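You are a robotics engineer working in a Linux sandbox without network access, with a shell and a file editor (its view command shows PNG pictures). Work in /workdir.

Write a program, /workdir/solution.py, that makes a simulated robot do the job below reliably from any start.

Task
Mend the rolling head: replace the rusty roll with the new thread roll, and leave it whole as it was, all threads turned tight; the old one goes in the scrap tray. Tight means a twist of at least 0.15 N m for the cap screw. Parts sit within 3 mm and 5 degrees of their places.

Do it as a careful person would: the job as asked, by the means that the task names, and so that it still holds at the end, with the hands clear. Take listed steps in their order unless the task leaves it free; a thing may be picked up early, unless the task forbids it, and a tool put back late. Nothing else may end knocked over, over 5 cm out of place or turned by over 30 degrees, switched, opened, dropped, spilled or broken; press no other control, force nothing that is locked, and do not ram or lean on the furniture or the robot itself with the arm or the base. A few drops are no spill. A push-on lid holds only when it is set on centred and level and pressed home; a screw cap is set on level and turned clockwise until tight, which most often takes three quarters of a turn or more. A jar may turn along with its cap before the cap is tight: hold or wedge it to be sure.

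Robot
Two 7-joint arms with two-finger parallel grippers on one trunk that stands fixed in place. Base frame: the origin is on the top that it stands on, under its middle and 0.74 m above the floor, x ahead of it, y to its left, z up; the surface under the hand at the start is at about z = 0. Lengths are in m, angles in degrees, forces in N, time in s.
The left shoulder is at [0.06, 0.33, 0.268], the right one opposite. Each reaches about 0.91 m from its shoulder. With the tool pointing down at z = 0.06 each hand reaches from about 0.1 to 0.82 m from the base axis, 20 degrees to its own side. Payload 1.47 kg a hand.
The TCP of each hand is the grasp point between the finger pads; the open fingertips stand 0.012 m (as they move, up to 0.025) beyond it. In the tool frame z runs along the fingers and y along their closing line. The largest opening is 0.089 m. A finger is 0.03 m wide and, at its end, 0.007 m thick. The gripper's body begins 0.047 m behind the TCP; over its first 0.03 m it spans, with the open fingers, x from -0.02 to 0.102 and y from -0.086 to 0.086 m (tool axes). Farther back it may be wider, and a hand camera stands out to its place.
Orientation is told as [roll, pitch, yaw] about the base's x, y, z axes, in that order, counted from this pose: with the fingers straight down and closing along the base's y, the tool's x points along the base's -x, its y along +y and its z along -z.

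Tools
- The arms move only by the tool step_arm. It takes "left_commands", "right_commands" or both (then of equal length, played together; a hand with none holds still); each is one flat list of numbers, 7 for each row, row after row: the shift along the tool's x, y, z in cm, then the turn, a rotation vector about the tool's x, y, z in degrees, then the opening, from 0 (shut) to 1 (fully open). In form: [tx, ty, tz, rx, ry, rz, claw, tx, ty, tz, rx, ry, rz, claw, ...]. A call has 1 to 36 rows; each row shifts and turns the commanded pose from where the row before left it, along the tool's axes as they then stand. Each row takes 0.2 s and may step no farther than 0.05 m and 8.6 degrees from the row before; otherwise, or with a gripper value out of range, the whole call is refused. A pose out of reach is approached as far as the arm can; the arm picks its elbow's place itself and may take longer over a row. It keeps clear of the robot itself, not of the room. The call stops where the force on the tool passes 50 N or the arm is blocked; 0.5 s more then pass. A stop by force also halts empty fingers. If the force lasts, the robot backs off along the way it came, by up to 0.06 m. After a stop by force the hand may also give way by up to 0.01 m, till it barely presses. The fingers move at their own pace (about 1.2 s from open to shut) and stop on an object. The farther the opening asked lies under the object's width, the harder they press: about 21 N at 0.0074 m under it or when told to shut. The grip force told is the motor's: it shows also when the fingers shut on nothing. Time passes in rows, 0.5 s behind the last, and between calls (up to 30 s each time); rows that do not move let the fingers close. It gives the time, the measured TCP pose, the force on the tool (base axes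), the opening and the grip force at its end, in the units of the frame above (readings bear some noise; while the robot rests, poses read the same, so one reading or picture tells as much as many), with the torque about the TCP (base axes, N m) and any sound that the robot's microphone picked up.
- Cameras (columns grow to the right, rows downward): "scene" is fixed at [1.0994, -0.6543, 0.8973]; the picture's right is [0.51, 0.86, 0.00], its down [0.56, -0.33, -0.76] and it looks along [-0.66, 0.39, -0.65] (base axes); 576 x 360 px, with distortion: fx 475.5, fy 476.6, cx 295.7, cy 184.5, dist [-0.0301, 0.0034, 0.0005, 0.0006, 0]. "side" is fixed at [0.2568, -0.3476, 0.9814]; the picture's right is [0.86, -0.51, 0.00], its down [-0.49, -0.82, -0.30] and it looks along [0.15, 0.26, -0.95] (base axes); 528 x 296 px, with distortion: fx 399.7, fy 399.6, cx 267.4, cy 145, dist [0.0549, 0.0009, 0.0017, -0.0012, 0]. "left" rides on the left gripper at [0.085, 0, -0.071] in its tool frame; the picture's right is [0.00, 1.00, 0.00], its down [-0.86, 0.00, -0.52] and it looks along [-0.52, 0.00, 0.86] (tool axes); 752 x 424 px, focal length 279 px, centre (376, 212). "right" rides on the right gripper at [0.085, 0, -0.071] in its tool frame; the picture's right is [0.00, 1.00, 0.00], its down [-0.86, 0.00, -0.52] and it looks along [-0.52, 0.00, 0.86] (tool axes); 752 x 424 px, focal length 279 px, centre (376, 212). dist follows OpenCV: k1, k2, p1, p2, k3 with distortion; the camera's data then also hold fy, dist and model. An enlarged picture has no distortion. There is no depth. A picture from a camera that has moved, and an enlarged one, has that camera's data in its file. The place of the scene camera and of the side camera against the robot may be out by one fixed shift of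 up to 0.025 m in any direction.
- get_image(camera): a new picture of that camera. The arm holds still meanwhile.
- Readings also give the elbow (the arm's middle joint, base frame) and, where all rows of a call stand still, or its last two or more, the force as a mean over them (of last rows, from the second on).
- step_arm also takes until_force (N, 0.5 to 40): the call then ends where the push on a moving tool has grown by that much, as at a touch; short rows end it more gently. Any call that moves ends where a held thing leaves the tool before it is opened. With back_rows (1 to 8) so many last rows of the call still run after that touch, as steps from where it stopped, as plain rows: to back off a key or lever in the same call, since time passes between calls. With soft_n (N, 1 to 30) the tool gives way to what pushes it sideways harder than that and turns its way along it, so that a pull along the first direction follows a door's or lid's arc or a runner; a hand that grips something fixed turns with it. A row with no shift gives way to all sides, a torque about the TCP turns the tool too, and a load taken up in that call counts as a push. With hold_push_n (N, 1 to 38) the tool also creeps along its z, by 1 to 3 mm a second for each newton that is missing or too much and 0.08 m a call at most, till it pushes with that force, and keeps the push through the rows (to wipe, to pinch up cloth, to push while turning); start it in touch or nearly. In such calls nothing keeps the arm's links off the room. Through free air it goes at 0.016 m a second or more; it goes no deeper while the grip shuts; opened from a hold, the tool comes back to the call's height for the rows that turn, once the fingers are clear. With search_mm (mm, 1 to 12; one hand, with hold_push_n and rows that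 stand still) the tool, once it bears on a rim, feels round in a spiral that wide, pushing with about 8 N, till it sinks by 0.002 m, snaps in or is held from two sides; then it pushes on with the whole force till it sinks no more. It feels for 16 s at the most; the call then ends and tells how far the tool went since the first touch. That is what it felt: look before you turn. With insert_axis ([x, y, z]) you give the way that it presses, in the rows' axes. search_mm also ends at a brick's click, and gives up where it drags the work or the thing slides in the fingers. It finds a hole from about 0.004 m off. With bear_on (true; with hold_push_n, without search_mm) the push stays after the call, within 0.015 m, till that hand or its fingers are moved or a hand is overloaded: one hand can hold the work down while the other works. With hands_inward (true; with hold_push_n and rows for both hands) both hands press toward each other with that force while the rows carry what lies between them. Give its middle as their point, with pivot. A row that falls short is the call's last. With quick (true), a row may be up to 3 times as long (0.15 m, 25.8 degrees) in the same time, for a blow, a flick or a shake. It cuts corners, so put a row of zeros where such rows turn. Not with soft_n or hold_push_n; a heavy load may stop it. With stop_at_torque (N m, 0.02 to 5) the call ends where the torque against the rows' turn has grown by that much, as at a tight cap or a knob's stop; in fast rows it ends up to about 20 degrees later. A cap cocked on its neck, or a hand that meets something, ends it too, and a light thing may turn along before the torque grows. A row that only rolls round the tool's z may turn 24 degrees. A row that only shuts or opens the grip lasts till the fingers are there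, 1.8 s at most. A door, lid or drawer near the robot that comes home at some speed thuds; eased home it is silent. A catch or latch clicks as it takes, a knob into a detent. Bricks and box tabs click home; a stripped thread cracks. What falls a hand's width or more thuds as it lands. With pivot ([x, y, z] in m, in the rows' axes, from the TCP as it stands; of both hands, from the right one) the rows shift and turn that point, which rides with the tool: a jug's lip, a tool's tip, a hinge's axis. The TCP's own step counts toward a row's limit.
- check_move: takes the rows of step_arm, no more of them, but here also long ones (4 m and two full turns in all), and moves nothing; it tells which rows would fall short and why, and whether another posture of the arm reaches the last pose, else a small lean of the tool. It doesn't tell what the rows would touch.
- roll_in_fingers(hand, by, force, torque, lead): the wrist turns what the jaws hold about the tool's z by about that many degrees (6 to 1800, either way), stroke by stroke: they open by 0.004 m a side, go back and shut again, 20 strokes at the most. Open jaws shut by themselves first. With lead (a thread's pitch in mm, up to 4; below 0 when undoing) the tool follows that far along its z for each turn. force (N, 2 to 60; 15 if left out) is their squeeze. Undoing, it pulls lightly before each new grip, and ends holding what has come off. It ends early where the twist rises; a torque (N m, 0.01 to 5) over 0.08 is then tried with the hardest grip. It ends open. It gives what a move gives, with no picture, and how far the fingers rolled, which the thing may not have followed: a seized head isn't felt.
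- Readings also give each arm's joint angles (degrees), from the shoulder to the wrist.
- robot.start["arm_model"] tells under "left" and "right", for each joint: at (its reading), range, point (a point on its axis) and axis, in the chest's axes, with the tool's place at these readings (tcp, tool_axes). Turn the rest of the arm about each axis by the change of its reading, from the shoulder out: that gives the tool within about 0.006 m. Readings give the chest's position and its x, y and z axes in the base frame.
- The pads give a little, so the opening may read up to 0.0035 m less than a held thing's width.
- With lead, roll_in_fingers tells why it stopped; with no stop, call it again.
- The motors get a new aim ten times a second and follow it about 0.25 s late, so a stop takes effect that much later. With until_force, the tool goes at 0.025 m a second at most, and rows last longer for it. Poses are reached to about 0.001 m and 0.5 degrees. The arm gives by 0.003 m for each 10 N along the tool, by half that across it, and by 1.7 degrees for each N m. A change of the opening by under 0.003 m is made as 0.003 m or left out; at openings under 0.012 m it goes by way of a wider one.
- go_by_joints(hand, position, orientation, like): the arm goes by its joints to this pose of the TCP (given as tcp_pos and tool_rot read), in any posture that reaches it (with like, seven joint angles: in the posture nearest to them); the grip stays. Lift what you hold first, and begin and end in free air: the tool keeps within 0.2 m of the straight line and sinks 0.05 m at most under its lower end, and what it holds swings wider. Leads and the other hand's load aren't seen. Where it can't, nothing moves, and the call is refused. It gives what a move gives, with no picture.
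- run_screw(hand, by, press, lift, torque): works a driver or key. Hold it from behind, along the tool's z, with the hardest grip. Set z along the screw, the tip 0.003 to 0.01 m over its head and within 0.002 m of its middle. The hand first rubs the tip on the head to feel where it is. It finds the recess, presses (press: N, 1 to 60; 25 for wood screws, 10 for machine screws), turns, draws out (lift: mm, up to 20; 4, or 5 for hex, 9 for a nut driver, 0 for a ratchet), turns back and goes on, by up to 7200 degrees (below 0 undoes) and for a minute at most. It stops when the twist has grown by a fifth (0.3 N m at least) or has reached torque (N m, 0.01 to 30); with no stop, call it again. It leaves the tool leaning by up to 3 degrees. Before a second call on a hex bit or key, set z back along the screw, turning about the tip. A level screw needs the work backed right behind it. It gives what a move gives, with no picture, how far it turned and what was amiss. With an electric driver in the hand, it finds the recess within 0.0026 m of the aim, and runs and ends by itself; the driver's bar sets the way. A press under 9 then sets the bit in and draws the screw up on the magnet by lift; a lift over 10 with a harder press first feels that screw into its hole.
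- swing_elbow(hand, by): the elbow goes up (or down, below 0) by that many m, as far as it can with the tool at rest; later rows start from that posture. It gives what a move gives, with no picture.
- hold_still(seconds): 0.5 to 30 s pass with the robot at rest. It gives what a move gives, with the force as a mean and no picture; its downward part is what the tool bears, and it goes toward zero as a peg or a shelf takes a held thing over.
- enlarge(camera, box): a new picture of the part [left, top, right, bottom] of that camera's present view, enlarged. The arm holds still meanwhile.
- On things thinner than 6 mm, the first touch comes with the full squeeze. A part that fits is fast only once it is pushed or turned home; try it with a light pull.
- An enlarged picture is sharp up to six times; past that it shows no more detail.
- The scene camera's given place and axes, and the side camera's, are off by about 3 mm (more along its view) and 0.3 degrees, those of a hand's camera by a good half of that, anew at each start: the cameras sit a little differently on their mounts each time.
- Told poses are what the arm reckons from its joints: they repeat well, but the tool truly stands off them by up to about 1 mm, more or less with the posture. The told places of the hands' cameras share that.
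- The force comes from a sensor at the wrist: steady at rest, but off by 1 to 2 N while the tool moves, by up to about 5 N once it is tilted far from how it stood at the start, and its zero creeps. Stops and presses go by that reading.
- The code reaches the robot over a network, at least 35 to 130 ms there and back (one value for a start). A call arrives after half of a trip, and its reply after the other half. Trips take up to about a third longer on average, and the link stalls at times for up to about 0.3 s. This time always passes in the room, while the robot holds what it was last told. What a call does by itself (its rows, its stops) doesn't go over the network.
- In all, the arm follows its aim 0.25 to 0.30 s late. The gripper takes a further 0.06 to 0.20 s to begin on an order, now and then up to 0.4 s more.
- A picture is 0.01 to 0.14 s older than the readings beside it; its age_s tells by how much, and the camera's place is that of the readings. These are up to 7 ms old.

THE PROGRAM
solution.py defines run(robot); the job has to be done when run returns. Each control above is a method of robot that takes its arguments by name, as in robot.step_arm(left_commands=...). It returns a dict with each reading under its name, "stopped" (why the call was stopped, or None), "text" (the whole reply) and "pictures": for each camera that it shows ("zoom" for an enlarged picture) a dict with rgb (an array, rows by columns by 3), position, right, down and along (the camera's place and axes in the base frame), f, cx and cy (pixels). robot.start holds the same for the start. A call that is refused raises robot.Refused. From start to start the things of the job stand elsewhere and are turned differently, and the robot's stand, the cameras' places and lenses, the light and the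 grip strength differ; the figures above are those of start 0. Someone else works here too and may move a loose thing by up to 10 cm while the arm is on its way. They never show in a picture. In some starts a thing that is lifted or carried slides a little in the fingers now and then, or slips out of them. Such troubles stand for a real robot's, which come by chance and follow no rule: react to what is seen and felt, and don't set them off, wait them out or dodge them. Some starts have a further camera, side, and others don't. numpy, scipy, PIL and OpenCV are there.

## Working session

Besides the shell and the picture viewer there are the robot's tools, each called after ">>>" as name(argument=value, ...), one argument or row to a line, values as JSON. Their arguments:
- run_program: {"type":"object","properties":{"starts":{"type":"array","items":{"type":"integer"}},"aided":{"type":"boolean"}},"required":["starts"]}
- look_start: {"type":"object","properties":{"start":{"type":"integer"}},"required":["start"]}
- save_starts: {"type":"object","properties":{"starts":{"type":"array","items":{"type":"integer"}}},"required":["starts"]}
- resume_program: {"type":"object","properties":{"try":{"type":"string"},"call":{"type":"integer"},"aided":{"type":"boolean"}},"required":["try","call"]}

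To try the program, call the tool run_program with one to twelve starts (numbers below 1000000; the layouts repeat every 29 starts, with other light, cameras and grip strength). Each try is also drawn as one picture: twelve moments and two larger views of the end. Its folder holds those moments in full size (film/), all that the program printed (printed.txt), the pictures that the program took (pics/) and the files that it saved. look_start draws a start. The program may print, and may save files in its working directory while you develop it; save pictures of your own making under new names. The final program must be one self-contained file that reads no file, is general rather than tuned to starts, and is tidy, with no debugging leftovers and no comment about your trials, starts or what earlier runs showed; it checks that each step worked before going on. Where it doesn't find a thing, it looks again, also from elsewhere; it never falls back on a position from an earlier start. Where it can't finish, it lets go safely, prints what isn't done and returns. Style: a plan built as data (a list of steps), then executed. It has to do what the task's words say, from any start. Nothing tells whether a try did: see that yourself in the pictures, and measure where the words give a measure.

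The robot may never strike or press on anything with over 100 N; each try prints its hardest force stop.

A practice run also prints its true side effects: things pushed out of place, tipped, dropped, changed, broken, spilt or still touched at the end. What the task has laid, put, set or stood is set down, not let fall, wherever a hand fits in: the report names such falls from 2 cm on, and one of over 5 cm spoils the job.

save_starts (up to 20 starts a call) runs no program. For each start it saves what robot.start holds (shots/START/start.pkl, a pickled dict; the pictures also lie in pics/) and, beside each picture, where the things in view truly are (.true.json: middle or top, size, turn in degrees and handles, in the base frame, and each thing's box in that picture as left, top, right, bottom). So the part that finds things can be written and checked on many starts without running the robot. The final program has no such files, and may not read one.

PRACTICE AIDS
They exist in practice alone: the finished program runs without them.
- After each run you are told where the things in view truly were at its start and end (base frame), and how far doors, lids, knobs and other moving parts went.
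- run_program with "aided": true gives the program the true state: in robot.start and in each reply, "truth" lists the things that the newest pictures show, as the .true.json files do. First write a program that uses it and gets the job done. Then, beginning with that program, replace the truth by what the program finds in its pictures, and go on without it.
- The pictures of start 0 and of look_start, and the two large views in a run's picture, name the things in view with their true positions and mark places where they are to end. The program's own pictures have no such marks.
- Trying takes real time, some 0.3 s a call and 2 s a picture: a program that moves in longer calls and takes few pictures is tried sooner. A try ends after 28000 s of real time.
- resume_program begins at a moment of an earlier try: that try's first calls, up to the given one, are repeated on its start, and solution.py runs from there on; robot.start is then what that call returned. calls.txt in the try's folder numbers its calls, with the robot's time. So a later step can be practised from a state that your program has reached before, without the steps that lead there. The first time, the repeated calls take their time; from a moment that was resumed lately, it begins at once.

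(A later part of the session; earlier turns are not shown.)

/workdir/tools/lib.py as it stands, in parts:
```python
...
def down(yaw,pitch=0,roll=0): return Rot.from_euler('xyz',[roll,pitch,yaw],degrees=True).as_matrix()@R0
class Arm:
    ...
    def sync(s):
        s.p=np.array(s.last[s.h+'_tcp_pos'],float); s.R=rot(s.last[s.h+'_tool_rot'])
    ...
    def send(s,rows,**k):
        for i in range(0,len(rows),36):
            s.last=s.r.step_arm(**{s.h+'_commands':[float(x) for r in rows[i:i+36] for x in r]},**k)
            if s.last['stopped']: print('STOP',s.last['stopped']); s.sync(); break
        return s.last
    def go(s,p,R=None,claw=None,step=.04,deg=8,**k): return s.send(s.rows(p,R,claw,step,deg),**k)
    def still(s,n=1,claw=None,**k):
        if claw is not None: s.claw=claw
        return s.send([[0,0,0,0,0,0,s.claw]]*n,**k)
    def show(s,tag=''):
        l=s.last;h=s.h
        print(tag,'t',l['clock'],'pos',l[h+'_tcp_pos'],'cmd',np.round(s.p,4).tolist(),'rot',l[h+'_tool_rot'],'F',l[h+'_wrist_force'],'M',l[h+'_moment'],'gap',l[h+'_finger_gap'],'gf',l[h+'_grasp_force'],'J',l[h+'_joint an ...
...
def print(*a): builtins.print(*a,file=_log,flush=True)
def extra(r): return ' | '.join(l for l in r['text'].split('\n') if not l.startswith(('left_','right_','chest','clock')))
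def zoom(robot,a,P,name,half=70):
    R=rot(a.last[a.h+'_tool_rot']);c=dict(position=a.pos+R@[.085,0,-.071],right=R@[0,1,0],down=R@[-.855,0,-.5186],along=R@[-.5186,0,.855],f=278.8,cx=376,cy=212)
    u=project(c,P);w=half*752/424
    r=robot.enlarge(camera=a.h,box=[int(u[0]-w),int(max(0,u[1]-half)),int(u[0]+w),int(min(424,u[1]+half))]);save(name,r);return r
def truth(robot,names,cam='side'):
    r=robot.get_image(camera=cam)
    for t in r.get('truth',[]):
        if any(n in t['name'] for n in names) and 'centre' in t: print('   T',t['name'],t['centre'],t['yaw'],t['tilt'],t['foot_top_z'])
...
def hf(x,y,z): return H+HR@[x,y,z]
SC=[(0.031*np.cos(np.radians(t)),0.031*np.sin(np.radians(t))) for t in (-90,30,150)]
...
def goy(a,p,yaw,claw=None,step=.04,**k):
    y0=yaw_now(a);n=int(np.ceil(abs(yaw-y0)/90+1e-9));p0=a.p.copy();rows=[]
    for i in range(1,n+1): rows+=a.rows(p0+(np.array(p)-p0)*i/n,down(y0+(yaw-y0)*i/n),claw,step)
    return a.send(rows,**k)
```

>>> run_program(
  starts=[0],
  aided=true,
)

```text
start 0: the program ran to its end; ended at 103 s after 23 calls; force stops 0; side effects: head key is still touched; picture: runs/005_start0/film.png
truly, at the start (base frame, m): thread roll middle [0.233, -0.257, 0.013], turned 141.0 degrees; bronze thrust washer middle [0.367, -0.199, 0.073], turned -45.0 degrees; thread roll middle [0.419, -0.185, 0.057], turned -45.0 degrees; bronze thrust washer middle [0.419, -0.185, 0.073], turned -45.0 degrees; thread roll middle [0.381, -0.147, 0.057], turned -45.0 degrees; bronze thrust washer middle [0.381, -0.147, 0.073], turned -45.0 degrees; front plate middle [0.383, -0.182, 0.089], turned -45.0 degrees; cap screw middle [0.367, -0.199, 0.082], turned -45.0 degrees; cap screw middle [0.419, -0.185, 0.082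], turned -45.0 degrees; cap screw middle [0.381, -0.147, 0.082], turned -45.0 degrees; rusty roll middle [0.367, -0.199, 0.057], turned -45.0 degrees; scrap tray top [0.226, -0.005, 0.004], turned -47.0 degrees; leaflet middle [0.615, -0.003, 0.133], turned -54.0 degrees; tee handled hex key middle [0.555, -0.301, 0.058], turned -45.0 degrees; scrap tray middle [0.226, -0.005, 0.015], turned -47.0 degrees
truly, at the end (base frame, m): thread roll middle [0.233, -0.257, 0.013], turned 141.0 degrees; bronze thrust washer middle [0.367, -0.199, 0.073], turned -45.0 degrees; thread roll middle [0.419, -0.185, 0.057], turned -45.0 degrees; bronze thrust washer middle [0.419, -0.185, 0.073], turned -45.0 degrees; thread roll middle [0.381, -0.147, 0.057], turned -45.0 degrees; bronze thrust washer middle [0.381, -0.147, 0.073], turned -45.0 degrees; front plate middle [0.383, -0.182, 0.089], turned -45.0 degrees; cap screw middle [0.367, -0.199, 0.086], turned -27.0 degrees; cap screw middle [0.419, -0.185, 0.082], turned -45.0 degrees; cap screw middle [0.381, -0.147, 0.082], turned -45.0 degrees; rusty roll middle [0.367, -0.199, 0.057], turned -45.0 degrees; scrap tray top [0.226, -0.005, 0.004], turned -47.0 degrees; tee handled hex key middle [0.366, -0.198, 0.146], turned 149.0 degrees; leaflet middle [0.615, -0.003, 0.133], turned -54.0 degrees; scrap tray middle [0.226, -0.005, 0.015], turned -47.0 degrees
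```

```bash
cd /workdir; d=$(ls -d runs/* | tail -1); echo $d; cat $d/log.txt; cat > tools/tile.py <<'E'
import sys,cv2,numpy as np
out,cols,scale=sys.argv[1],int(sys.argv[2]),float(sys.argv[3])
ims=[]
for f in sys.argv[4:]:
    im=cv2.imread(f);im=cv2.resize(im,(int(752*scale),int(424*scale)),interpolation=cv2.INTER_AREA)
    cv2.putText(im,f.split('/')[-1][:-4],(4,16),0,0.5,(0,255,255),1);ims.append(im)
while len(ims)%cols: ims.append(ims[0]*0)
cv2.imwrite(out,np.vstack([np.hstack(ims[i:i+cols]) for i in range(0,len(ims),cols)]))
E
python3 tools/tile.py view/t.png 3 0.7 $d/k*_zoom.png
```

```text
runs/005_start0
 t 4.4 pos [0.555, -0.3003, 0.1829] cmd [0.5551, -0.3005, 0.183] rot [0.3, -0.1, 134.9] F [0.0, -0.2, 0.1] M [0.03, -0.02, 0.01] gap 0.0441 gf 0.0 J [-40.5, 11.0, 46.4, 115.0, -9.5, 57.9, 55.5]
at key t 6.7 pos [0.5546, -0.3003, 0.1035] cmd [0.5551, -0.3005, 0.103] rot [0.2, 0.0, 134.8] F [-0.2, 0.0, 0.0] M [0.01, -0.04, -0.01] gap 0.0441 gf 0.0 J [-36.3, 19.0, 41.7, 120.2, -17.5, 46.8, 61.1]
grip t 8.2 pos [0.5545, -0.3003, 0.1029] cmd [0.5551, -0.3005, 0.103] rot [0.2, 0.0, 134.8] F [-0.1, 0.1, -0.1] M [-0.01, -0.03, 0.0] gap 0.0175 gf 20.8 J [-36.2, 19.1, 41.6, 120.3, -17.6, 46.7, 61.2]
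right joints allow a turn about the tool's z of: [120.0, -260.0]
lift t 11.1 pos [0.5544, -0.3004, 0.2127] cmd [0.5551, -0.3005, 0.213] rot [0.2, 0.0, 134.8] F [-0.2, 0.0, -0.4] M [0.01, -0.03, 0.01] gap 0.0175 gf 20.8 J [-38.7, 8.0, 44.2, 112.4, -6.4, 62.1, 53.4]
   T tee handled hex key [0.555, -0.301, 0.168] -45.0 0 [0.114, 0.222]
over t 15.0 pos [0.3663, -0.1988, 0.1971] cmd [0.367, -0.1987, 0.197] rot [0.2, 0.0, 134.8] F [0.0, 0.0, -0.4] M [0.02, -0.01, 0.01] gap 0.0175 gf 21.1 J [-25.9, -35.0, 44.2, 144.8, 26.2, 64.6, 45.9]
undo t 57.1 pos [0.3656, -0.1992, 0.1884] cmd [0.3656, -0.1992, 0.1884] rot [0.4, 0.1, -74.9] F [0.6, 0.7, -0.9] M [0.09, -0.06, 0.0] gap 0.0175 gf 20.9 J [10.8, -25.2, 11.6, 147.6, 5.9, 56.9, -86.9]
turned: -359.0
   T cap screw [0.367, -0.199, 0.083] -15.0 0 [0.073, 0.094]
   T cap screw [0.419, -0.185, 0.082] -45.0 0 [0.071, 0.092]
   T cap screw [0.381, -0.147, 0.082] -45.0 0 [0.071, 0.092]
   T tee handled hex key [0.366, -0.199, 0.144] 105.0 1 [0.089, 0.198]
undo t 85.4 pos [0.3658, -0.1999, 0.1895] cmd [0.3658, -0.1999, 0.1895] rot [-0.7, -0.2, 159.9] F [0.1, 0.2, -0.5] M [0.0, -0.02, 0.01] gap 0.0175 gf 21.1 J [-7.3, -28.1, 28.0, 147.1, 15.8, 58.8, 29.7]
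turned: -359.0
   T cap screw [0.367, -0.199, 0.084] -20.0 0 [0.074, 0.095]
   T cap screw [0.419, -0.185, 0.082] -45.0 0 [0.071, 0.092]
   T cap screw [0.381, -0.147, 0.082] -45.0 0 [0.071, 0.092]
   T tee handled hex key [0.367, -0.199, 0.145] -20.0 1 [0.091, 0.199]
undo t 102.5 pos [0.3656, -0.198, 0.1905] cmd [0.3656, -0.198, 0.1905] rot [-0.3, -0.6, -30.6] F [0.4, -1.2, 0.0] M [-0.11, -0.02, 0.01] gap 0.0175 gf 21.0 J [51.6, -27.3, -26.0, 146.7, -14.4, 58.8, -113.8]
turned: -359.0
   T cap screw [0.367, -0.199, 0.086] -27.0 0 [0.075, 0.096]
   T cap screw [0.419, -0.185, 0.082] -45.0 0 [0.071, 0.092]
   T cap screw [0.381, -0.147, 0.082] -45.0 0 [0.071, 0.092]
   T tee handled hex key [0.366, -0.198, 0.146] 149.0 1 [0.091, 0.201]
```

View /workdir/view/t.png

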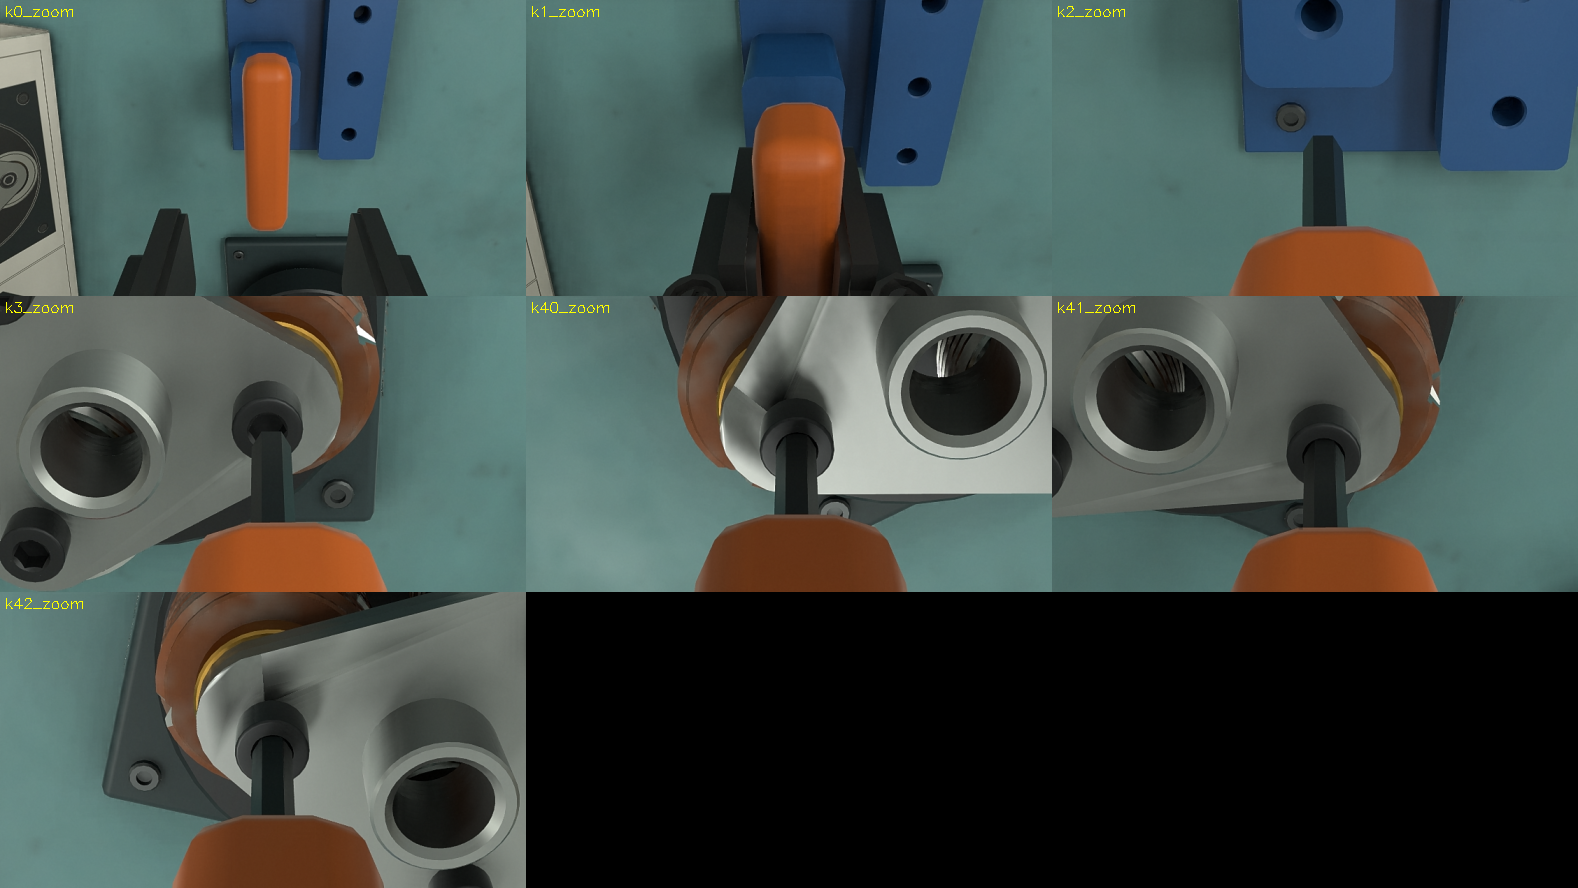

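```bash
cd /workdir; tail -4 runs/005_start0/calls.txt; cat > tools/e4.py <<'E'
def run(robot):
    a=Arm(robot,'right'); a.claw=0
    for i in range(2):
        r=robot.run_screw(hand='right',by=-360,press=10,lift=5); a.last=r; a.sync(); a.show('undo'); print(extra(r)); 
        zoom(robot,a,hf(*SC[0],.092),'k4%d'%i,40)
        truth(robot,['key','screw'],'right')
    a.go(a.p+[0,0,.02],step=.004); a.show('up');truth(robot,['key','screw'],'right')
    zoom(robot,a,hf(*SC[0],.092),'k5',40)
    for k in (1,2):
        S=hf(*SC[k],.092+.099+.006)
        goy(a,S+[0,0,.02],135 if k==1 else 330); a.go(S,step=.01); a.still(1); a.show('over')
        r=robot.run_screw(hand='right',by=-1800,press=10 if k==1 else 5,lift=5); a.last=r; a.sync(); a.show('undo'); print(extra(r)); 
        left=-1800-r['turned']
        truth(robot,['key','screw'],'right')
        if left<-30:
            r=robot.run_screw(hand='right',by=left,press=10 if k==1 else 5,lift=5); a.last=r; a.sync(); a.show('undo'); print(extra(r)); 
        a.go(a.p+[0,0,.02],step=.004); a.show('up');truth(robot,['key','screw'],'right')
        zoom(robot,a,hf(*SC[k],.092),'k6%d'%k,40)
E
cat tools/lib.py tools/e4.py > solution.py
```

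```text
20 85.7 s get_image
21 102.5 s run_screw
22 102.6 s enlarge
23 102.7 s get_image
```

>>> resume_program(
  try="005_start0",
  call=21,
  aided=true,
)

```text
start 0: the program ran to its end; ended at 411 s after 28 calls; force stops 0; side effects: head key is still touched; picture: runs/006_start0/film.png
truly, at the start (base frame, m): thread roll middle [0.233, -0.257, 0.013], turned 141.0 degrees; bronze thrust washer middle [0.367, -0.199, 0.073], turned -45.0 degrees; thread roll middle [0.419, -0.185, 0.057], turned -45.0 degrees; bronze thrust washer middle [0.419, -0.185, 0.073], turned -45.0 degrees; thread roll middle [0.381, -0.147, 0.057], turned -45.0 degrees; bronze thrust washer middle [0.381, -0.147, 0.073], turned -45.0 degrees; front plate middle [0.383, -0.182, 0.089], turned -45.0 degrees; cap screw middle [0.367, -0.199, 0.082], turned -45.0 degrees; cap screw middle [0.419, -0.185, 0.082], turned -45.0 degrees; cap screw middle [0.381, -0.147, 0.082], turned -45.0 degrees; rusty roll middle [0.367, -0.199, 0.057], turned -45.0 degrees; scrap tray top [0.226, -0.005, 0.004], turned -47.0 degrees; leaflet middle [0.615, -0.003, 0.133], turned -54.0 degrees; tee handled hex key middle [0.555, -0.301, 0.058], turned -45.0 degrees; scrap tray middle [0.226, -0.005, 0.015], turned -47.0 degrees
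truly, at the end (base frame, m): thread roll middle [0.233, -0.257, 0.013], turned 141.0 degrees; bronze thrust washer middle [0.367, -0.199, 0.073], turned -45.0 degrees; thread roll middle [0.419, -0.185, 0.057], turned -45.0 degrees; bronze thrust washer middle [0.419, -0.185, 0.073], turned -45.0 degrees; thread roll middle [0.381, -0.147, 0.057], turned -45.0 degrees; bronze thrust washer middle [0.381, -0.147, 0.073], turned -45.0 degrees; front plate middle [0.383, -0.182, 0.089], turned -45.0 degrees; cap screw middle [0.367, -0.199, 0.088], turned -25.0 degrees; cap screw middle [0.419, -0.185, 0.082], turned -44.0 degrees; cap screw middle [0.381, -0.147, 0.082], turned 112.0 degrees; rusty roll middle [0.367, -0.199, 0.057], turned -45.0 degrees; scrap tray top [0.226, -0.005, 0.004], turned -47.0 degrees; tee handled hex key middle [0.38, -0.147, 0.168], turned 174.0 degrees; leaflet middle [0.615, -0.003, 0.133], turned -54.0 degrees; scrap tray middle [0.226, -0.005, 0.015], turned -47.0 degrees
```

```bash
cd /workdir; d=$(ls -d runs/* | tail -1); echo $d; cat $d/log.txt; python3 tools/tile.py view/t.png 3 0.6 $d/k*_zoom.png
```

```text
runs/006_start0
undo t 126.5 pos [0.3663, -0.1992, 0.1917] cmd [0.3663, -0.1992, 0.1917] rot [0.1, 0.6, -35.9] F [-0.8, 1.6, -2.1] M [0.09, 0.13, 0.02] gap 0.0175 gf 20.7 J [57.0, -28.6, -31.9, 146.1, -16.3, 60.0, -107.3]
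turned: -359.0
   T cap screw [0.367, -0.199, 0.087] -31.0 0 [0.076, 0.097]
   T cap screw [0.419, -0.185, 0.082] -45.0 0 [0.071, 0.092]
   T cap screw [0.381, -0.147, 0.082] -45.0 0 [0.071, 0.092]
   T tee handled hex key [0.366, -0.199, 0.148] 144.0 1 [0.093, 0.202]
undo t 156.9 pos [0.3649, -0.1982, 0.1924] cmd [0.3649, -0.1982, 0.1924] rot [0.0, 0.4, -25.3] F [-0.1, 1.5, -0.6] M [0.1, 0.09, 0.01] gap 0.0175 gf 20.8 J [53.4, -27.8, -28.2, 146.3, -14.4, 59.7, -119.2]
turned: -359.0
   T cap screw [0.367, -0.199, 0.088] -25.0 0 [0.078, 0.099]
   T cap screw [0.419, -0.185, 0.082] -45.0 0 [0.071, 0.092]
   T cap screw [0.381, -0.147, 0.082] -45.0 0 [0.071, 0.092]
   T tee handled hex key [0.365, -0.198, 0.148] 155.0 2 [0.093, 0.204]
up t 158.8 pos [0.365, -0.1986, 0.2135] cmd [0.3649, -0.1982, 0.2124] rot [0.0, 0.4, -25.3] F [0.0, 0.1, -0.6] M [-0.01, -0.01, 0.0] gap 0.0175 gf 20.8 J [53.3, -29.3, -27.1, 143.9, -14.0, 63.6, -119.1]
   T cap screw [0.367, -0.199, 0.088] -25.0 0 [0.078, 0.099]
   T cap screw [0.419, -0.185, 0.082] -45.0 0 [0.071, 0.092]
   T cap screw [0.381, -0.147, 0.082] -45.0 0 [0.071, 0.092]
   T tee handled hex key [0.365, -0.199, 0.169] 155.0 2 [0.114, 0.224]
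over t 166.8 pos [0.4188, -0.1848, 0.1985] cmd [0.4189, -0.1848, 0.197] rot [0.2, 0.1, 134.9] F [-0.1, 0.4, -0.5] M [-0.05, -0.01, 0.01] gap 0.0175 gf 20.4 J [19.7, -13.7, 2.3, 136.4, 0.4, 57.4, 66.8]
undo t 229.6 pos [0.412, -0.1837, 0.1933] cmd [0.412, -0.1837, 0.1933] rot [0.0, 2.7, -179.7] F [-0.1, -0.1, -0.2] M [-0.03, -0.03, 0.0] gap 0.0175 gf 21.1 J [18.7, -16.5, 4.1, 140.5, 0.2, 53.4, 22.3]
turned: 0.0 | stopped: the bit has found no recess
   T cap screw [0.367, -0.199, 0.088] -25.0 0 [0.078, 0.099]
   T cap screw [0.419, -0.185, 0.082] -44.0 0 [0.071, 0.092]
   T cap screw [0.381, -0.147, 0.082] -45.0 0 [0.071, 0.092]
   T tee handled hex key [0.413, -0.184, 0.146] 0.0 0 [0.092, 0.201]
undo t 269.9 pos [0.4137, -0.1823, 0.1959] cmd [0.4137, -0.1823, 0.1959] rot [-0.5, 2.9, 35.8] F [-1.1, -1.3, 5.5] M [-0.09, 0.08, 0.01] gap 0.0179 gf 20.4 J [-3.9, -13.7, 25.8, 134.9, 5.4, 60.3, 162.5]
turned: 0.0 | stopped: the bit has found no recess
up t 271.5 pos [0.4128, -0.1825, 0.2133] cmd [0.4137, -0.1823, 0.2159] rot [-0.3, 2.8, 35.8] F [0.0, 0.1, -0.7] M [-0.01, 0.02, 0.01] gap 0.0179 gf 20.9 J [-3.8, -15.1, 25.3, 133.2, 6.0, 63.3, 161.9]
   T cap screw [0.367, -0.199, 0.088] -25.0 0 [0.078, 0.099]
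   T cap screw [0.419, -0.185, 0.082] -44.0 0 [0.071, 0.092]
   T cap screw [0.381, -0.147, 0.082] -45.0 0 [0.071, 0.092]
   T tee handled hex key [0.412, -0.183, 0.164] -144.0 0 [0.11, 0.218]
over t 282.8 pos [0.381, -0.1467, 0.1956] cmd [0.3809, -0.1468, 0.197] rot [0.2, 0.2, -30.2] F [-0.7, -0.3, 3.7] M [0.01, 0.03, 0.01] gap 0.0179 gf 21.7 J [37.2, -17.2, -7.2, 140.0, -2.2, 57.0, -118.2]
undo t 345.5 pos [0.3852, -0.1464, 0.1954] cmd [0.3852, -0.1464, 0.1954] rot [-0.2, 1.3, 123.3] F [-0.2, -0.4, 1.1] M [-0.02, 0.01, 0.01] gap 0.0179 gf 20.1 J [5.1, -18.1, 23.6, 139.5, 7.0, 57.0, 80.6]
turned: 0.0 | stopped: the bit has found no recess
   T cap screw [0.367, -0.199, 0.088] -25.0 0 [0.078, 0.099]
   T cap screw [0.419, -0.185, 0.082] -44.0 0 [0.071, 0.092]
   T cap screw [0.381, -0.147, 0.082] -44.0 0 [0.071, 0.092]
   T tee handled hex key [0.385, -0.146, 0.146] -57.0 1 [0.092, 0.201]
undo t 409.6 pos [0.3809, -0.1475, 0.1973] cmd [0.3809, -0.1475, 0.1973] rot [0.2, 2.3, -6.1] F [-0.3, -0.2, -0.5] M [0.03, -0.05, 0.0] gap 0.0179 gf 20.5 J [36.2, -16.1, -6.9, 138.3, -0.5, 59.4, -144.1]
turned: -161.0
up t 411.2 pos [0.3809, -0.1475, 0.2173] cmd [0.3809, -0.1475, 0.2173] rot [0.2, 2.2, -6.1] F [-0.2, -0.2, -0.8] M [0.01, -0.02, 0.0] gap 0.0179 gf 21.1 J [36.1, -17.5, -6.8, 136.1, -0.6, 62.9, -143.9]
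   T cap screw [0.367, -0.199, 0.088] -25.0 0 [0.078, 0.099]
   T cap screw [0.419, -0.185, 0.082] -44.0 0 [0.071, 0.092]
   T cap screw [0.381, -0.147, 0.082] 112.0 0 [0.072, 0.093]
   T tee handled hex key [0.38, -0.147, 0.168] 174.0 0 [0.114, 0.222]
```

View /workdir/view/t.png

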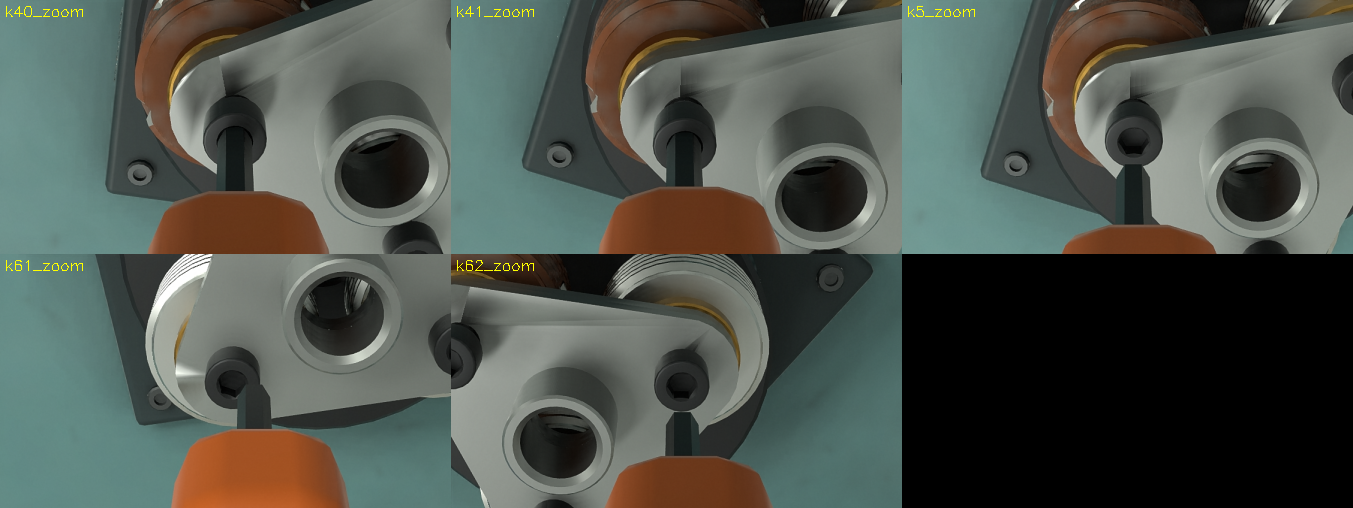

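```bash
cd /workdir; cat runs/005_start0/calls.txt | tr '\n' ';'; cat >> tools/lib.py <<'E'
def fix(a,p,R,n=2,tol=.00025):
    for i in range(n):
        a.sync()
        if np.linalg.norm(a.p-p)<tol and np.degrees(Rot.from_matrix(a.R.T@R).magnitude())<.12: break
        a.go(p,R,step=.02)
    a.sync()
def roll(a,deg,per=24,dz=0,**k):
    n=int(np.ceil(abs(deg)/per-1e-9));r=a.send([[0,0,dz*100/n,0,0,deg/n,a.claw]]*n,**k);a.sync();return r
E
cat > tools/e5.py <<'E'
def run(robot):
    a=Arm(robot,'right'); a.claw=0
    S=hf(*SC[0],.092+.099+.003)
    a.go(S+[0,0,.01]); a.sync(); roll(a,60); a.show('r')
    fix(a,S,down(75),3); a.show('fixed')
    zoom(robot,a,a.pos-[0,0,.099],'k3',40)
    r=a.go(S-[0,0,.010],step=.001,until_force=3); a.sync(); a.show('in')
    a.go(a.p+[0,0,.001]); a.sync()
    for i in range(8):
        roll(a,-4); a.show('u')
    truth(robot,['key','screw'],'right')
    roll(a,-208); a.show('stroke')
    truth(robot,['key','screw'],'right')
    for i in range(8):
        a.go(a.p+[0,0,.007],step=.004); a.sync(); z=a.p[2]
        roll(a,240); a.show('back')
        r=a.go(a.p-[0,0,.010],step=.002,until_force=3); a.sync(); a.show('in')
        a.go(a.p+[0,0,.001]); a.sync()
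        try: roll(a,-240,dz=-.0008 if i%2 else 0)
        except robot.Refused as e: print('refused',e); roll(a,-240)
        a.show('stroke')
        r=robot.get_image(camera='right')
        print([ (t['centre'],t['yaw'],t['tilt'],t['foot_top_z']) for t in r['truth'] if t['name'] in ('cap screw','tee handled hex key') and t['centre'][1]<-.19])
    a.go(a.p+[0,0,.02],step=.004); zoom(robot,a,hf(*SC[0],.092),'k5',40)
E
cat tools/lib.py tools/e5.py > solution.py
```

```text
1 4.4 s step_arm;2 4.5 s enlarge;3 5.9 s step_arm;4 6.7 s step_arm;5 8.2 s step_arm;6 8.2 s enlarge;7 10.1 s step_arm;8 11.1 s step_arm;9 11.2 s enlarge;10 11.3 s get_image;11 13.1 s step_arm;12 14.2 s step_arm;13 15.0 s step_arm;14 15.1 s enlarge;15 57.1 s run_screw;16 57.2 s enlarge;17 57.3 s get_image;18 85.4 s run_screw;19 85.5 s enlarge;20 85.7 s get_image;21 102.5 s run_screw;22 102.6 s enlarge;23 102.7 s get_image;
```

>>> resume_program(
  try="005_start0",
  call=13,
  aided=true,
)

```text
start 0: the program ran to its end; ended at 104 s after 69 calls; force stops 0; side effects: head key is still touched; picture: runs/007_start0/film.png
truly, at the start (base frame, m): thread roll middle [0.233, -0.257, 0.013], turned 141.0 degrees; bronze thrust washer middle [0.367, -0.199, 0.073], turned -45.0 degrees; thread roll middle [0.419, -0.185, 0.057], turned -45.0 degrees; bronze thrust washer middle [0.419, -0.185, 0.073], turned -45.0 degrees; thread roll middle [0.381, -0.147, 0.057], turned -45.0 degrees; bronze thrust washer middle [0.381, -0.147, 0.073], turned -45.0 degrees; front plate middle [0.383, -0.182, 0.089], turned -45.0 degrees; cap screw middle [0.367, -0.199, 0.082], turned -45.0 degrees; cap screw middle [0.419, -0.185, 0.082], turned -45.0 degrees; cap screw middle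 [0.381, -0.147, 0.082], turned -45.0 degrees; rusty roll middle [0.367, -0.199, 0.057], turned -45.0 degrees; scrap tray top [0.226, -0.005, 0.004], turned -47.0 degrees; leaflet middle [0.615, -0.003, 0.133], turned -54.0 degrees; tee handled hex key middle [0.555, -0.301, 0.058], turned -45.0 degrees; scrap tray middle [0.226, -0.005, 0.015], turned -47.0 degrees
truly, at the end (base frame, m): thread roll middle [0.233, -0.257, 0.013], turned 141.0 degrees; bronze thrust washer middle [0.367, -0.199, 0.073], turned -45.0 degrees; thread roll middle [0.419, -0.185, 0.057], turned -45.0 degrees; bronze thrust washer middle [0.419, -0.185, 0.073], turned -45.0 degrees; thread roll middle [0.381, -0.147, 0.057], turned -45.0 degrees; bronze thrust washer middle [0.381, -0.147, 0.073], turned -45.0 degrees; front plate middle [0.383, -0.182, 0.089], turned -45.0 degrees; cap screw middle [0.367, -0.199, 0.085], turned -169.0 degrees; cap screw middle [0.419, -0.185, 0.082], turned -45.0 degrees; cap screw middle [0.381, -0.147, 0.082], turned -45.0 degrees; rusty roll middle [0.367, -0.199, 0.057], turned -45.0 degrees; scrap tray top [0.226, -0.005, 0.004], turned -47.0 degrees; tee handled hex key middle [0.367, -0.198, 0.167], turned 135.0 degrees; leaflet middle [0.615, -0.003, 0.133], turned -54.0 degrees; scrap tray middle [0.226, -0.005, 0.015], turned -47.0 degrees
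```

```bash
cd /workdir; d=$(ls -d runs/* | tail -1); echo $d; grep -v '^STOP stopped in row.*as much as was asked' $d/log.txt | sed 's/ cmd \[[^]]*\]//; s/gap.*gf/gf/'
```

```text
runs/007_start0
r t 17.0 pos [0.3669, -0.1987, 0.2035] rot [0.2, 0.0, 75.1] F [-0.1, -0.1, -0.9] M [0.02, 0.0, 0.01] gf 21.1 J [-39.3, -44.5, 53.3, 142.7, 36.3, 71.9, 96.3]
fixed t 19.5 pos [0.3671, -0.1994, 0.194] rot [0.2, 0.0, 75.2] F [0.0, 0.3, -0.4] M [-0.05, 0.0, 0.0] gf 20.5 J [-39.3, -43.9, 54.3, 143.9, 36.8, 70.1, 96.0]
in t 21.7 pos [0.367, -0.1983, 0.1897] rot [0.2, -0.1, 75.3] F [-0.1, 0.6, -0.6] M [0.04, -0.02, 0.01] gf 21.4 J [-39.3, -43.6, 54.9, 144.3, 37.2, 69.3, 96.1]
u t 23.4 pos [0.3667, -0.1993, 0.1907] rot [-0.2, -0.2, 79.1] F [-0.4, 0.3, -0.2] M [0.03, -0.09, 0.0] gf 21.1 J [-38.1, -43.4, 53.9, 144.8, 36.7, 68.7, 92.8]
u t 24.2 pos [0.3667, -0.1993, 0.1907] rot [-0.2, -0.2, 83.0] F [-0.1, 0.2, 0.1] M [0.05, 0.01, 0.0] gf 21.1 J [-37.2, -42.6, 53.3, 144.9, 36.0, 68.2, 89.4]
u t 25.0 pos [0.3667, -0.1992, 0.1906] rot [-0.2, -0.3, 86.8] F [0.1, 0.3, -0.2] M [0.02, 0.02, 0.0] gf 20.8 J [-36.4, -42.0, 52.7, 145.0, 35.3, 67.7, 86.2]
u t 25.8 pos [0.3667, -0.1985, 0.1905] rot [0.0, 0.0, 91.1] F [-0.1, 0.6, -0.4] M [0.02, -0.03, 0.01] gf 20.8 J [-35.7, -41.0, 52.4, 144.8, 34.2, 67.3, 82.9]
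u t 26.6 pos [0.3668, -0.1985, 0.1904] rot [0.0, 0.0, 94.9] F [0.1, 0.2, 0.2] M [0.03, 0.0, 0.01] gf 21.0 J [-34.9, -40.3, 51.8, 144.8, 33.6, 66.9, 79.7]
u t 27.4 pos [0.3667, -0.1987, 0.1907] rot [0.0, 0.0, 99.1] F [0.0, 0.0, -0.7] M [0.0, -0.01, 0.0] gf 20.9 J [-33.9, -39.6, 51.0, 144.9, 32.8, 66.5, 76.1]
u t 28.3 pos [0.3668, -0.1988, 0.1907] rot [0.0, 0.0, 102.9] F [-0.1, 0.3, -0.2] M [-0.01, -0.01, 0.0] gf 21.7 J [-33.2, -39.0, 50.5, 145.0, 32.1, 66.0, 72.9]
u t 29.1 pos [0.3666, -0.1985, 0.1903] rot [0.0, -0.1, 107.0] F [-0.1, 0.3, -0.2] M [0.02, 0.0, 0.0] gf 20.4 J [-32.2, -38.3, 49.8, 145.1, 31.4, 65.6, 69.5]
   T cap screw [0.367, -0.199, 0.082] -45.0 0 [0.071, 0.092]
   T cap screw [0.419, -0.185, 0.082] -45.0 0 [0.071, 0.092]
   T cap screw [0.381, -0.147, 0.082] -45.0 0 [0.071, 0.092]
   T tee handled hex key [0.367, -0.199, 0.146] -73.0 0 [0.091, 0.2]
stroke t 31.7 pos [0.3664, -0.199, 0.1905] rot [0.2, 0.0, -45.3] F [-0.3, -0.2, -0.3] M [0.02, -0.06, 0.01] gf 21.2 J [9.3, -25.2, 13.0, 147.1, 6.6, 57.5, -117.1]
   T cap screw [0.367, -0.199, 0.082] -45.0 0 [0.071, 0.092]
   T cap screw [0.419, -0.185, 0.082] -45.0 0 [0.071, 0.092]
   T cap screw [0.381, -0.147, 0.082] -45.0 0 [0.071, 0.092]
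   T tee handled hex key [0.366, -0.198, 0.146] 135.0 0 [0.092, 0.2]
back t 35.4 pos [0.3669, -0.1986, 0.1982] rot [-0.1, 0.1, 75.0] F [-0.2, 0.0, -0.9] M [-0.01, -0.05, 0.01] gf 21.0 J [-38.9, -44.3, 53.7, 143.6, 36.6, 70.6, 96.6]
in t 37.0 pos [0.367, -0.1984, 0.1881] rot [0.0, -0.2, 75.2] F [0.0, 1.6, -0.5] M [0.15, -0.05, 0.01] gf 20.8 J [-38.9, -43.6, 54.7, 144.7, 37.3, 68.7, 96.2]
stroke t 40.5 pos [0.367, -0.1988, 0.1892] rot [0.3, -0.1, -45.0] F [-0.2, -0.2, 0.3] M [-0.03, -0.07, -0.01] gf 20.7 J [7.5, -25.3, 14.7, 147.2, 7.4, 57.3, -118.1]
[([0.367, -0.199, 0.083], -171.0, 0, [0.072, 0.093]), ([0.367, -0.199, 0.145], 135.0, 0, [0.09, 0.199])]
back t 44.2 pos [0.367, -0.1989, 0.1958] rot [-0.2, 0.1, 75.2] F [-0.2, 0.3, -0.5] M [-0.04, -0.03, 0.01] gf 21.1 J [-39.9, -45.2, 54.6, 143.8, 37.6, 70.9, 95.6]
in t 46.1 pos [0.3668, -0.1986, 0.187] rot [-0.2, -0.1, 75.2] F [-0.4, 0.3, 1.4] M [-0.03, -0.03, -0.01] gf 21.1 J [-39.9, -44.7, 55.5, 144.8, 38.4, 69.2, 95.5]
stroke t 49.6 pos [0.3669, -0.199, 0.1891] rot [0.2, 0.1, -45.3] F [-0.1, 0.2, 0.3] M [0.0, -0.07, -0.02] gf 20.5 J [7.1, -25.1, 15.0, 147.0, 7.6, 57.4, -118.0]
[([0.367, -0.199, 0.084], 69.0, 0, [0.073, 0.094]), ([0.367, -0.199, 0.144], 135.0, 0, [0.09, 0.199])]
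back t 53.3 pos [0.3668, -0.1992, 0.196] rot [-0.1, 0.1, 75.1] F [-0.2, 0.3, -0.7] M [-0.04, -0.04, 0.01] gf 20.5 J [-40.0, -45.3, 54.6, 143.8, 37.7, 70.9, 95.5]
in t 54.8 pos [0.3668, -0.1987, 0.1909] rot [-0.1, 0.0, 75.1] F [-0.2, 0.7, -0.9] M [0.02, -0.04, 0.01] gf 21.6 J [-40.0, -44.9, 55.2, 144.3, 38.1, 70.0, 95.6]
stroke t 58.2 pos [0.3666, -0.199, 0.1924] rot [0.1, 0.1, -45.2] F [-0.2, 0.2, -0.7] M [-0.02, -0.02, 0.0] gf 21.0 J [8.6, -25.2, 13.6, 146.7, 6.9, 58.1, -117.5]
[([0.367, -0.199, 0.084], 71.0, 0, [0.073, 0.094]), ([0.366, -0.199, 0.148], 135.0, 0, [0.093, 0.202])]
back t 61.9 pos [0.367, -0.1985, 0.1994] rot [-0.2, 0.1, 75.2] F [-0.1, 0.3, -0.9] M [-0.03, 0.0, 0.01] gf 20.3 J [-40.3, -45.8, 54.5, 143.3, 37.7, 71.7, 95.3]
in t 63.7 pos [0.3668, -0.1983, 0.1909] rot [-0.2, 0.1, 75.2] F [-0.3, 0.2, -1.4] M [-0.01, -0.01, 0.0] gf 20.6 J [-40.2, -45.3, 55.5, 144.3, 38.3, 70.2, 95.3]
stroke t 67.1 pos [0.3663, -0.199, 0.1931] rot [-0.1, 0.0, -45.3] F [-0.4, 0.0, -1.0] M [0.02, -0.06, 0.01] gf 20.9 J [6.8, -25.4, 15.3, 146.5, 7.6, 58.4, -118.1]
[([0.367, -0.199, 0.084], 71.0, 0, [0.073, 0.094]), ([0.366, -0.199, 0.149], 135.0, 0, [0.095, 0.203])]
back t 71.2 pos [0.367, -0.1988, 0.2003] rot [0.1, -0.1, 75.1] F [0.0, 0.2, -0.8] M [-0.03, -0.02, 0.01] gf 21.3 J [-40.8, -45.9, 54.5, 143.1, 38.0, 72.3, 95.0]
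in t 72.8 pos [0.3669, -0.1988, 0.194] rot [-0.1, -0.1, 75.1] F [-0.1, 0.1, -1.6] M [-0.08, 0.02, 0.02] gf 21.3 J [-40.6, -45.8, 55.1, 143.9, 38.5, 71.1, 94.9]
stroke t 76.2 pos [0.3669, -0.1987, 0.1955] rot [0.0, 0.1, -45.1] F [0.1, 0.3, -0.6] M [-0.03, 0.0, 0.02] gf 20.9 J [7.4, -25.4, 14.7, 146.2, 7.5, 58.7, -118.1]
[([0.367, -0.199, 0.084], 71.0, 0, [0.073, 0.094]), ([0.367, -0.198, 0.148], 135.0, 0, [0.093, 0.202])]
back t 80.1 pos [0.3663, -0.1991, 0.202] rot [-0.3, -0.2, 74.9] F [0.0, -0.1, -1.0] M [0.02, 0.0, 0.01] gf 21.2 J [-40.7, -46.8, 54.2, 143.3, 38.4, 72.6, 94.8]
in t 81.7 pos [0.3669, -0.1989, 0.1929] rot [-0.1, -0.1, 75.1] F [0.2, 0.2, -0.1] M [-0.06, 0.01, 0.01] gf 20.7 J [-40.9, -46.0, 55.5, 144.1, 38.9, 71.0, 94.6]
stroke t 85.2 pos [0.367, -0.1988, 0.1944] rot [0.2, 0.0, -45.0] F [0.0, 0.2, 0.2] M [-0.04, 0.03, 0.0] gf 20.9 J [6.9, -25.6, 15.2, 146.5, 7.8, 58.4, -118.4]
[([0.367, -0.199, 0.084], -51.0, 0, [0.074, 0.095]), ([0.367, -0.198, 0.147], 135.0, 1, [0.092, 0.201])]
back t 88.9 pos [0.3668, -0.1982, 0.2024] rot [-0.2, -0.1, 75.3] F [-0.2, 0.5, -0.7] M [-0.07, -0.03, 0.01] gf 20.9 J [-41.4, -47.1, 54.8, 142.9, 38.7, 73.1, 94.2]
in t 90.2 pos [0.3667, -0.199, 0.1975] rot [-0.1, 0.0, 75.3] F [0.1, 0.5, -1.4] M [-0.07, 0.03, 0.01] gf 21.2 J [-41.4, -46.8, 55.2, 143.4, 38.9, 72.3, 94.2]
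stroke t 93.7 pos [0.3669, -0.1988, 0.1995] rot [0.1, 0.1, -45.1] F [-0.1, 0.4, -0.5] M [-0.05, -0.02, 0.0] gf 21.1 J [8.0, -25.8, 14.0, 145.9, 7.1, 59.4, -117.9]
[([0.367, -0.199, 0.084], -49.0, 0, [0.074, 0.095]), ([0.367, -0.199, 0.149], 135.0, 1, [0.095, 0.203])]
back t 97.4 pos [0.3666, -0.1993, 0.2058] rot [-0.1, 0.1, 74.9] F [-0.3, 0.0, -0.7] M [0.01, -0.04, 0.01] gf 20.5 J [-41.9, -47.7, 54.6, 142.5, 38.7, 74.1, 94.3]
in t 99.0 pos [0.3667, -0.1989, 0.1964] rot [-0.1, 0.0, 75.1] F [0.5, 0.9, 0.9] M [-0.01, -0.02, 0.0] gf 20.8 J [-41.8, -47.2, 55.6, 143.6, 39.4, 72.4, 94.0]
stroke t 102.5 pos [0.3672, -0.1989, 0.198] rot [0.1, 0.2, -45.2] F [0.0, 0.3, -0.1] M [-0.02, -0.03, 0.01] gf 21.4 J [7.3, -25.7, 14.6, 145.9, 7.6, 59.2, -118.2]
[([0.367, -0.199, 0.085], -171.0, 0, [0.075, 0.096]), ([0.367, -0.198, 0.148], 135.0, 1, [0.093, 0.202])]
```

```bash
cd /workdir; cat >> tools/lib.py <<'E'
def brief(a,tag):
    l=a.last;h=a.h
    print(tag,l['clock'],l[h+'_tcp_pos'],l[h+'_tool_rot'],'F',l[h+'_wrist_force'],'M',l[h+'_moment'],'g',l[h+'_finger_gap'],'J7',l[h+'_joint angles'][6],[x for x in extra(l).split(' | ') if 'joints allow' not in x and x] or '')
def tr(robot,names,near=None,cam='right'):
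    r=robot.get_image(camera=cam)
    print('    T',[ (t['name'][:5],t['centre'],t['yaw'],t['tilt'],t['foot_top_z']) for t in r['truth'] if any(n in t['name'] for n in names) and 'centre' in t and (near is None or np.hypot(*(np.array(t['centre'])-near)[:2])<.015)])
E
cat > tools/e6.py <<'E'
def run(robot):
    a=Arm(robot,'right'); a.claw=0
    S=hf(*SC[0],.092+.099+.003)
    a.go(S+[0,0,.01]); a.sync(); roll(a,120)
    fix(a,S,down(15),2); brief(a,'fixed')
    r=a.go(S-[0,0,.009],step=.003); a.sync(); brief(a,'in')
    for i in range(10):
        roll(a,-4); brief(a,'u')
    tr(robot,['key','screw'],S)
    roll(a,-260); brief(a,'stroke')
    tr(robot,['key','screw'],S)
    for i in range(9):
        z=a.p[2]
        a.send([[0,0,-.4,0,0,0,0]]*2+[[0,0,0,0,0,300/13,0]]*13);a.sync()
        a.go([S[0],S[1],z-.0005],down(15),step=.003); a.sync(); brief(a,'in')
        roll(a,-300,hold_push_n=3); brief(a,'stroke')
        tr(robot,['key','screw'],S)
    a.go(a.p+[0,0,.02],step=.004); zoom(robot,a,hf(*SC[0],.092),'k5',40)
E
cat tools/lib.py tools/e6.py > solution.py
```

```text
(no output)
```

>>> resume_program(
  try="005_start0",
  call=13,
  aided=true,
)

```text
start 0: the program ran to its end; ended at 111 s after 56 calls; force stops 0; side effects: head key is still touched; picture: runs/008_start0/film.png
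truly, at the start (base frame, m): thread roll middle [0.233, -0.257, 0.013], turned 141.0 degrees; bronze thrust washer middle [0.367, -0.199, 0.073], turned -45.0 degrees; thread roll middle [0.419, -0.185, 0.057], turned -45.0 degrees; bronze thrust washer middle [0.419, -0.185, 0.073], turned -45.0 degrees; thread roll middle [0.381, -0.147, 0.057], turned -45.0 degrees; bronze thrust washer middle [0.381, -0.147, 0.073], turned -45.0 degrees; front plate middle [0.383, -0.182, 0.089], turned -45.0 degrees; cap screw middle [0.367, -0.199, 0.082], turned -45.0 degrees; cap screw middle [0.419, -0.185, 0.082], turned -45.0 degrees; cap screw middle [0.381, -0.147, 0.082], turned -45.0 degrees; rusty roll middle [0.367, -0.199, 0.057], turned -45.0 degrees; scrap tray top [0.226, -0.005, 0.004], turned -47.0 degrees; leaflet middle [0.615, -0.003, 0.133], turned -54.0 degrees; tee handled hex key middle [0.555, -0.301, 0.058], turned -45.0 degrees; scrap tray middle [0.226, -0.005, 0.015], turned -47.0 degrees
truly, at the end (base frame, m): thread roll middle [0.233, -0.257, 0.013], turned 141.0 degrees; bronze thrust washer middle [0.367, -0.199, 0.073], turned -45.0 degrees; thread roll middle [0.419, -0.185, 0.057], turned -45.0 degrees; bronze thrust washer middle [0.419, -0.185, 0.073], turned -45.0 degrees; thread roll middle [0.381, -0.147, 0.057], turned -45.0 degrees; bronze thrust washer middle [0.381, -0.147, 0.073], turned -45.0 degrees; front plate middle [0.383, -0.182, 0.089], turned -45.0 degrees; cap screw middle [0.367, -0.199, 0.089], turned 75.0 degrees; cap screw middle [0.419, -0.185, 0.082], turned -45.0 degrees; cap screw middle [0.381, -0.147, 0.082], turned -45.0 degrees; rusty roll middle [0.367, -0.199, 0.057], turned -45.0 degrees; scrap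 tray top [0.226, -0.005, 0.004], turned -47.0 degrees; tee handled hex key middle [0.367, -0.199, 0.168], turned 135.0 degrees; leaflet middle [0.615, -0.003, 0.133], turned -54.0 degrees; scrap tray middle [0.226, -0.005, 0.015], turned -47.0 degrees
```

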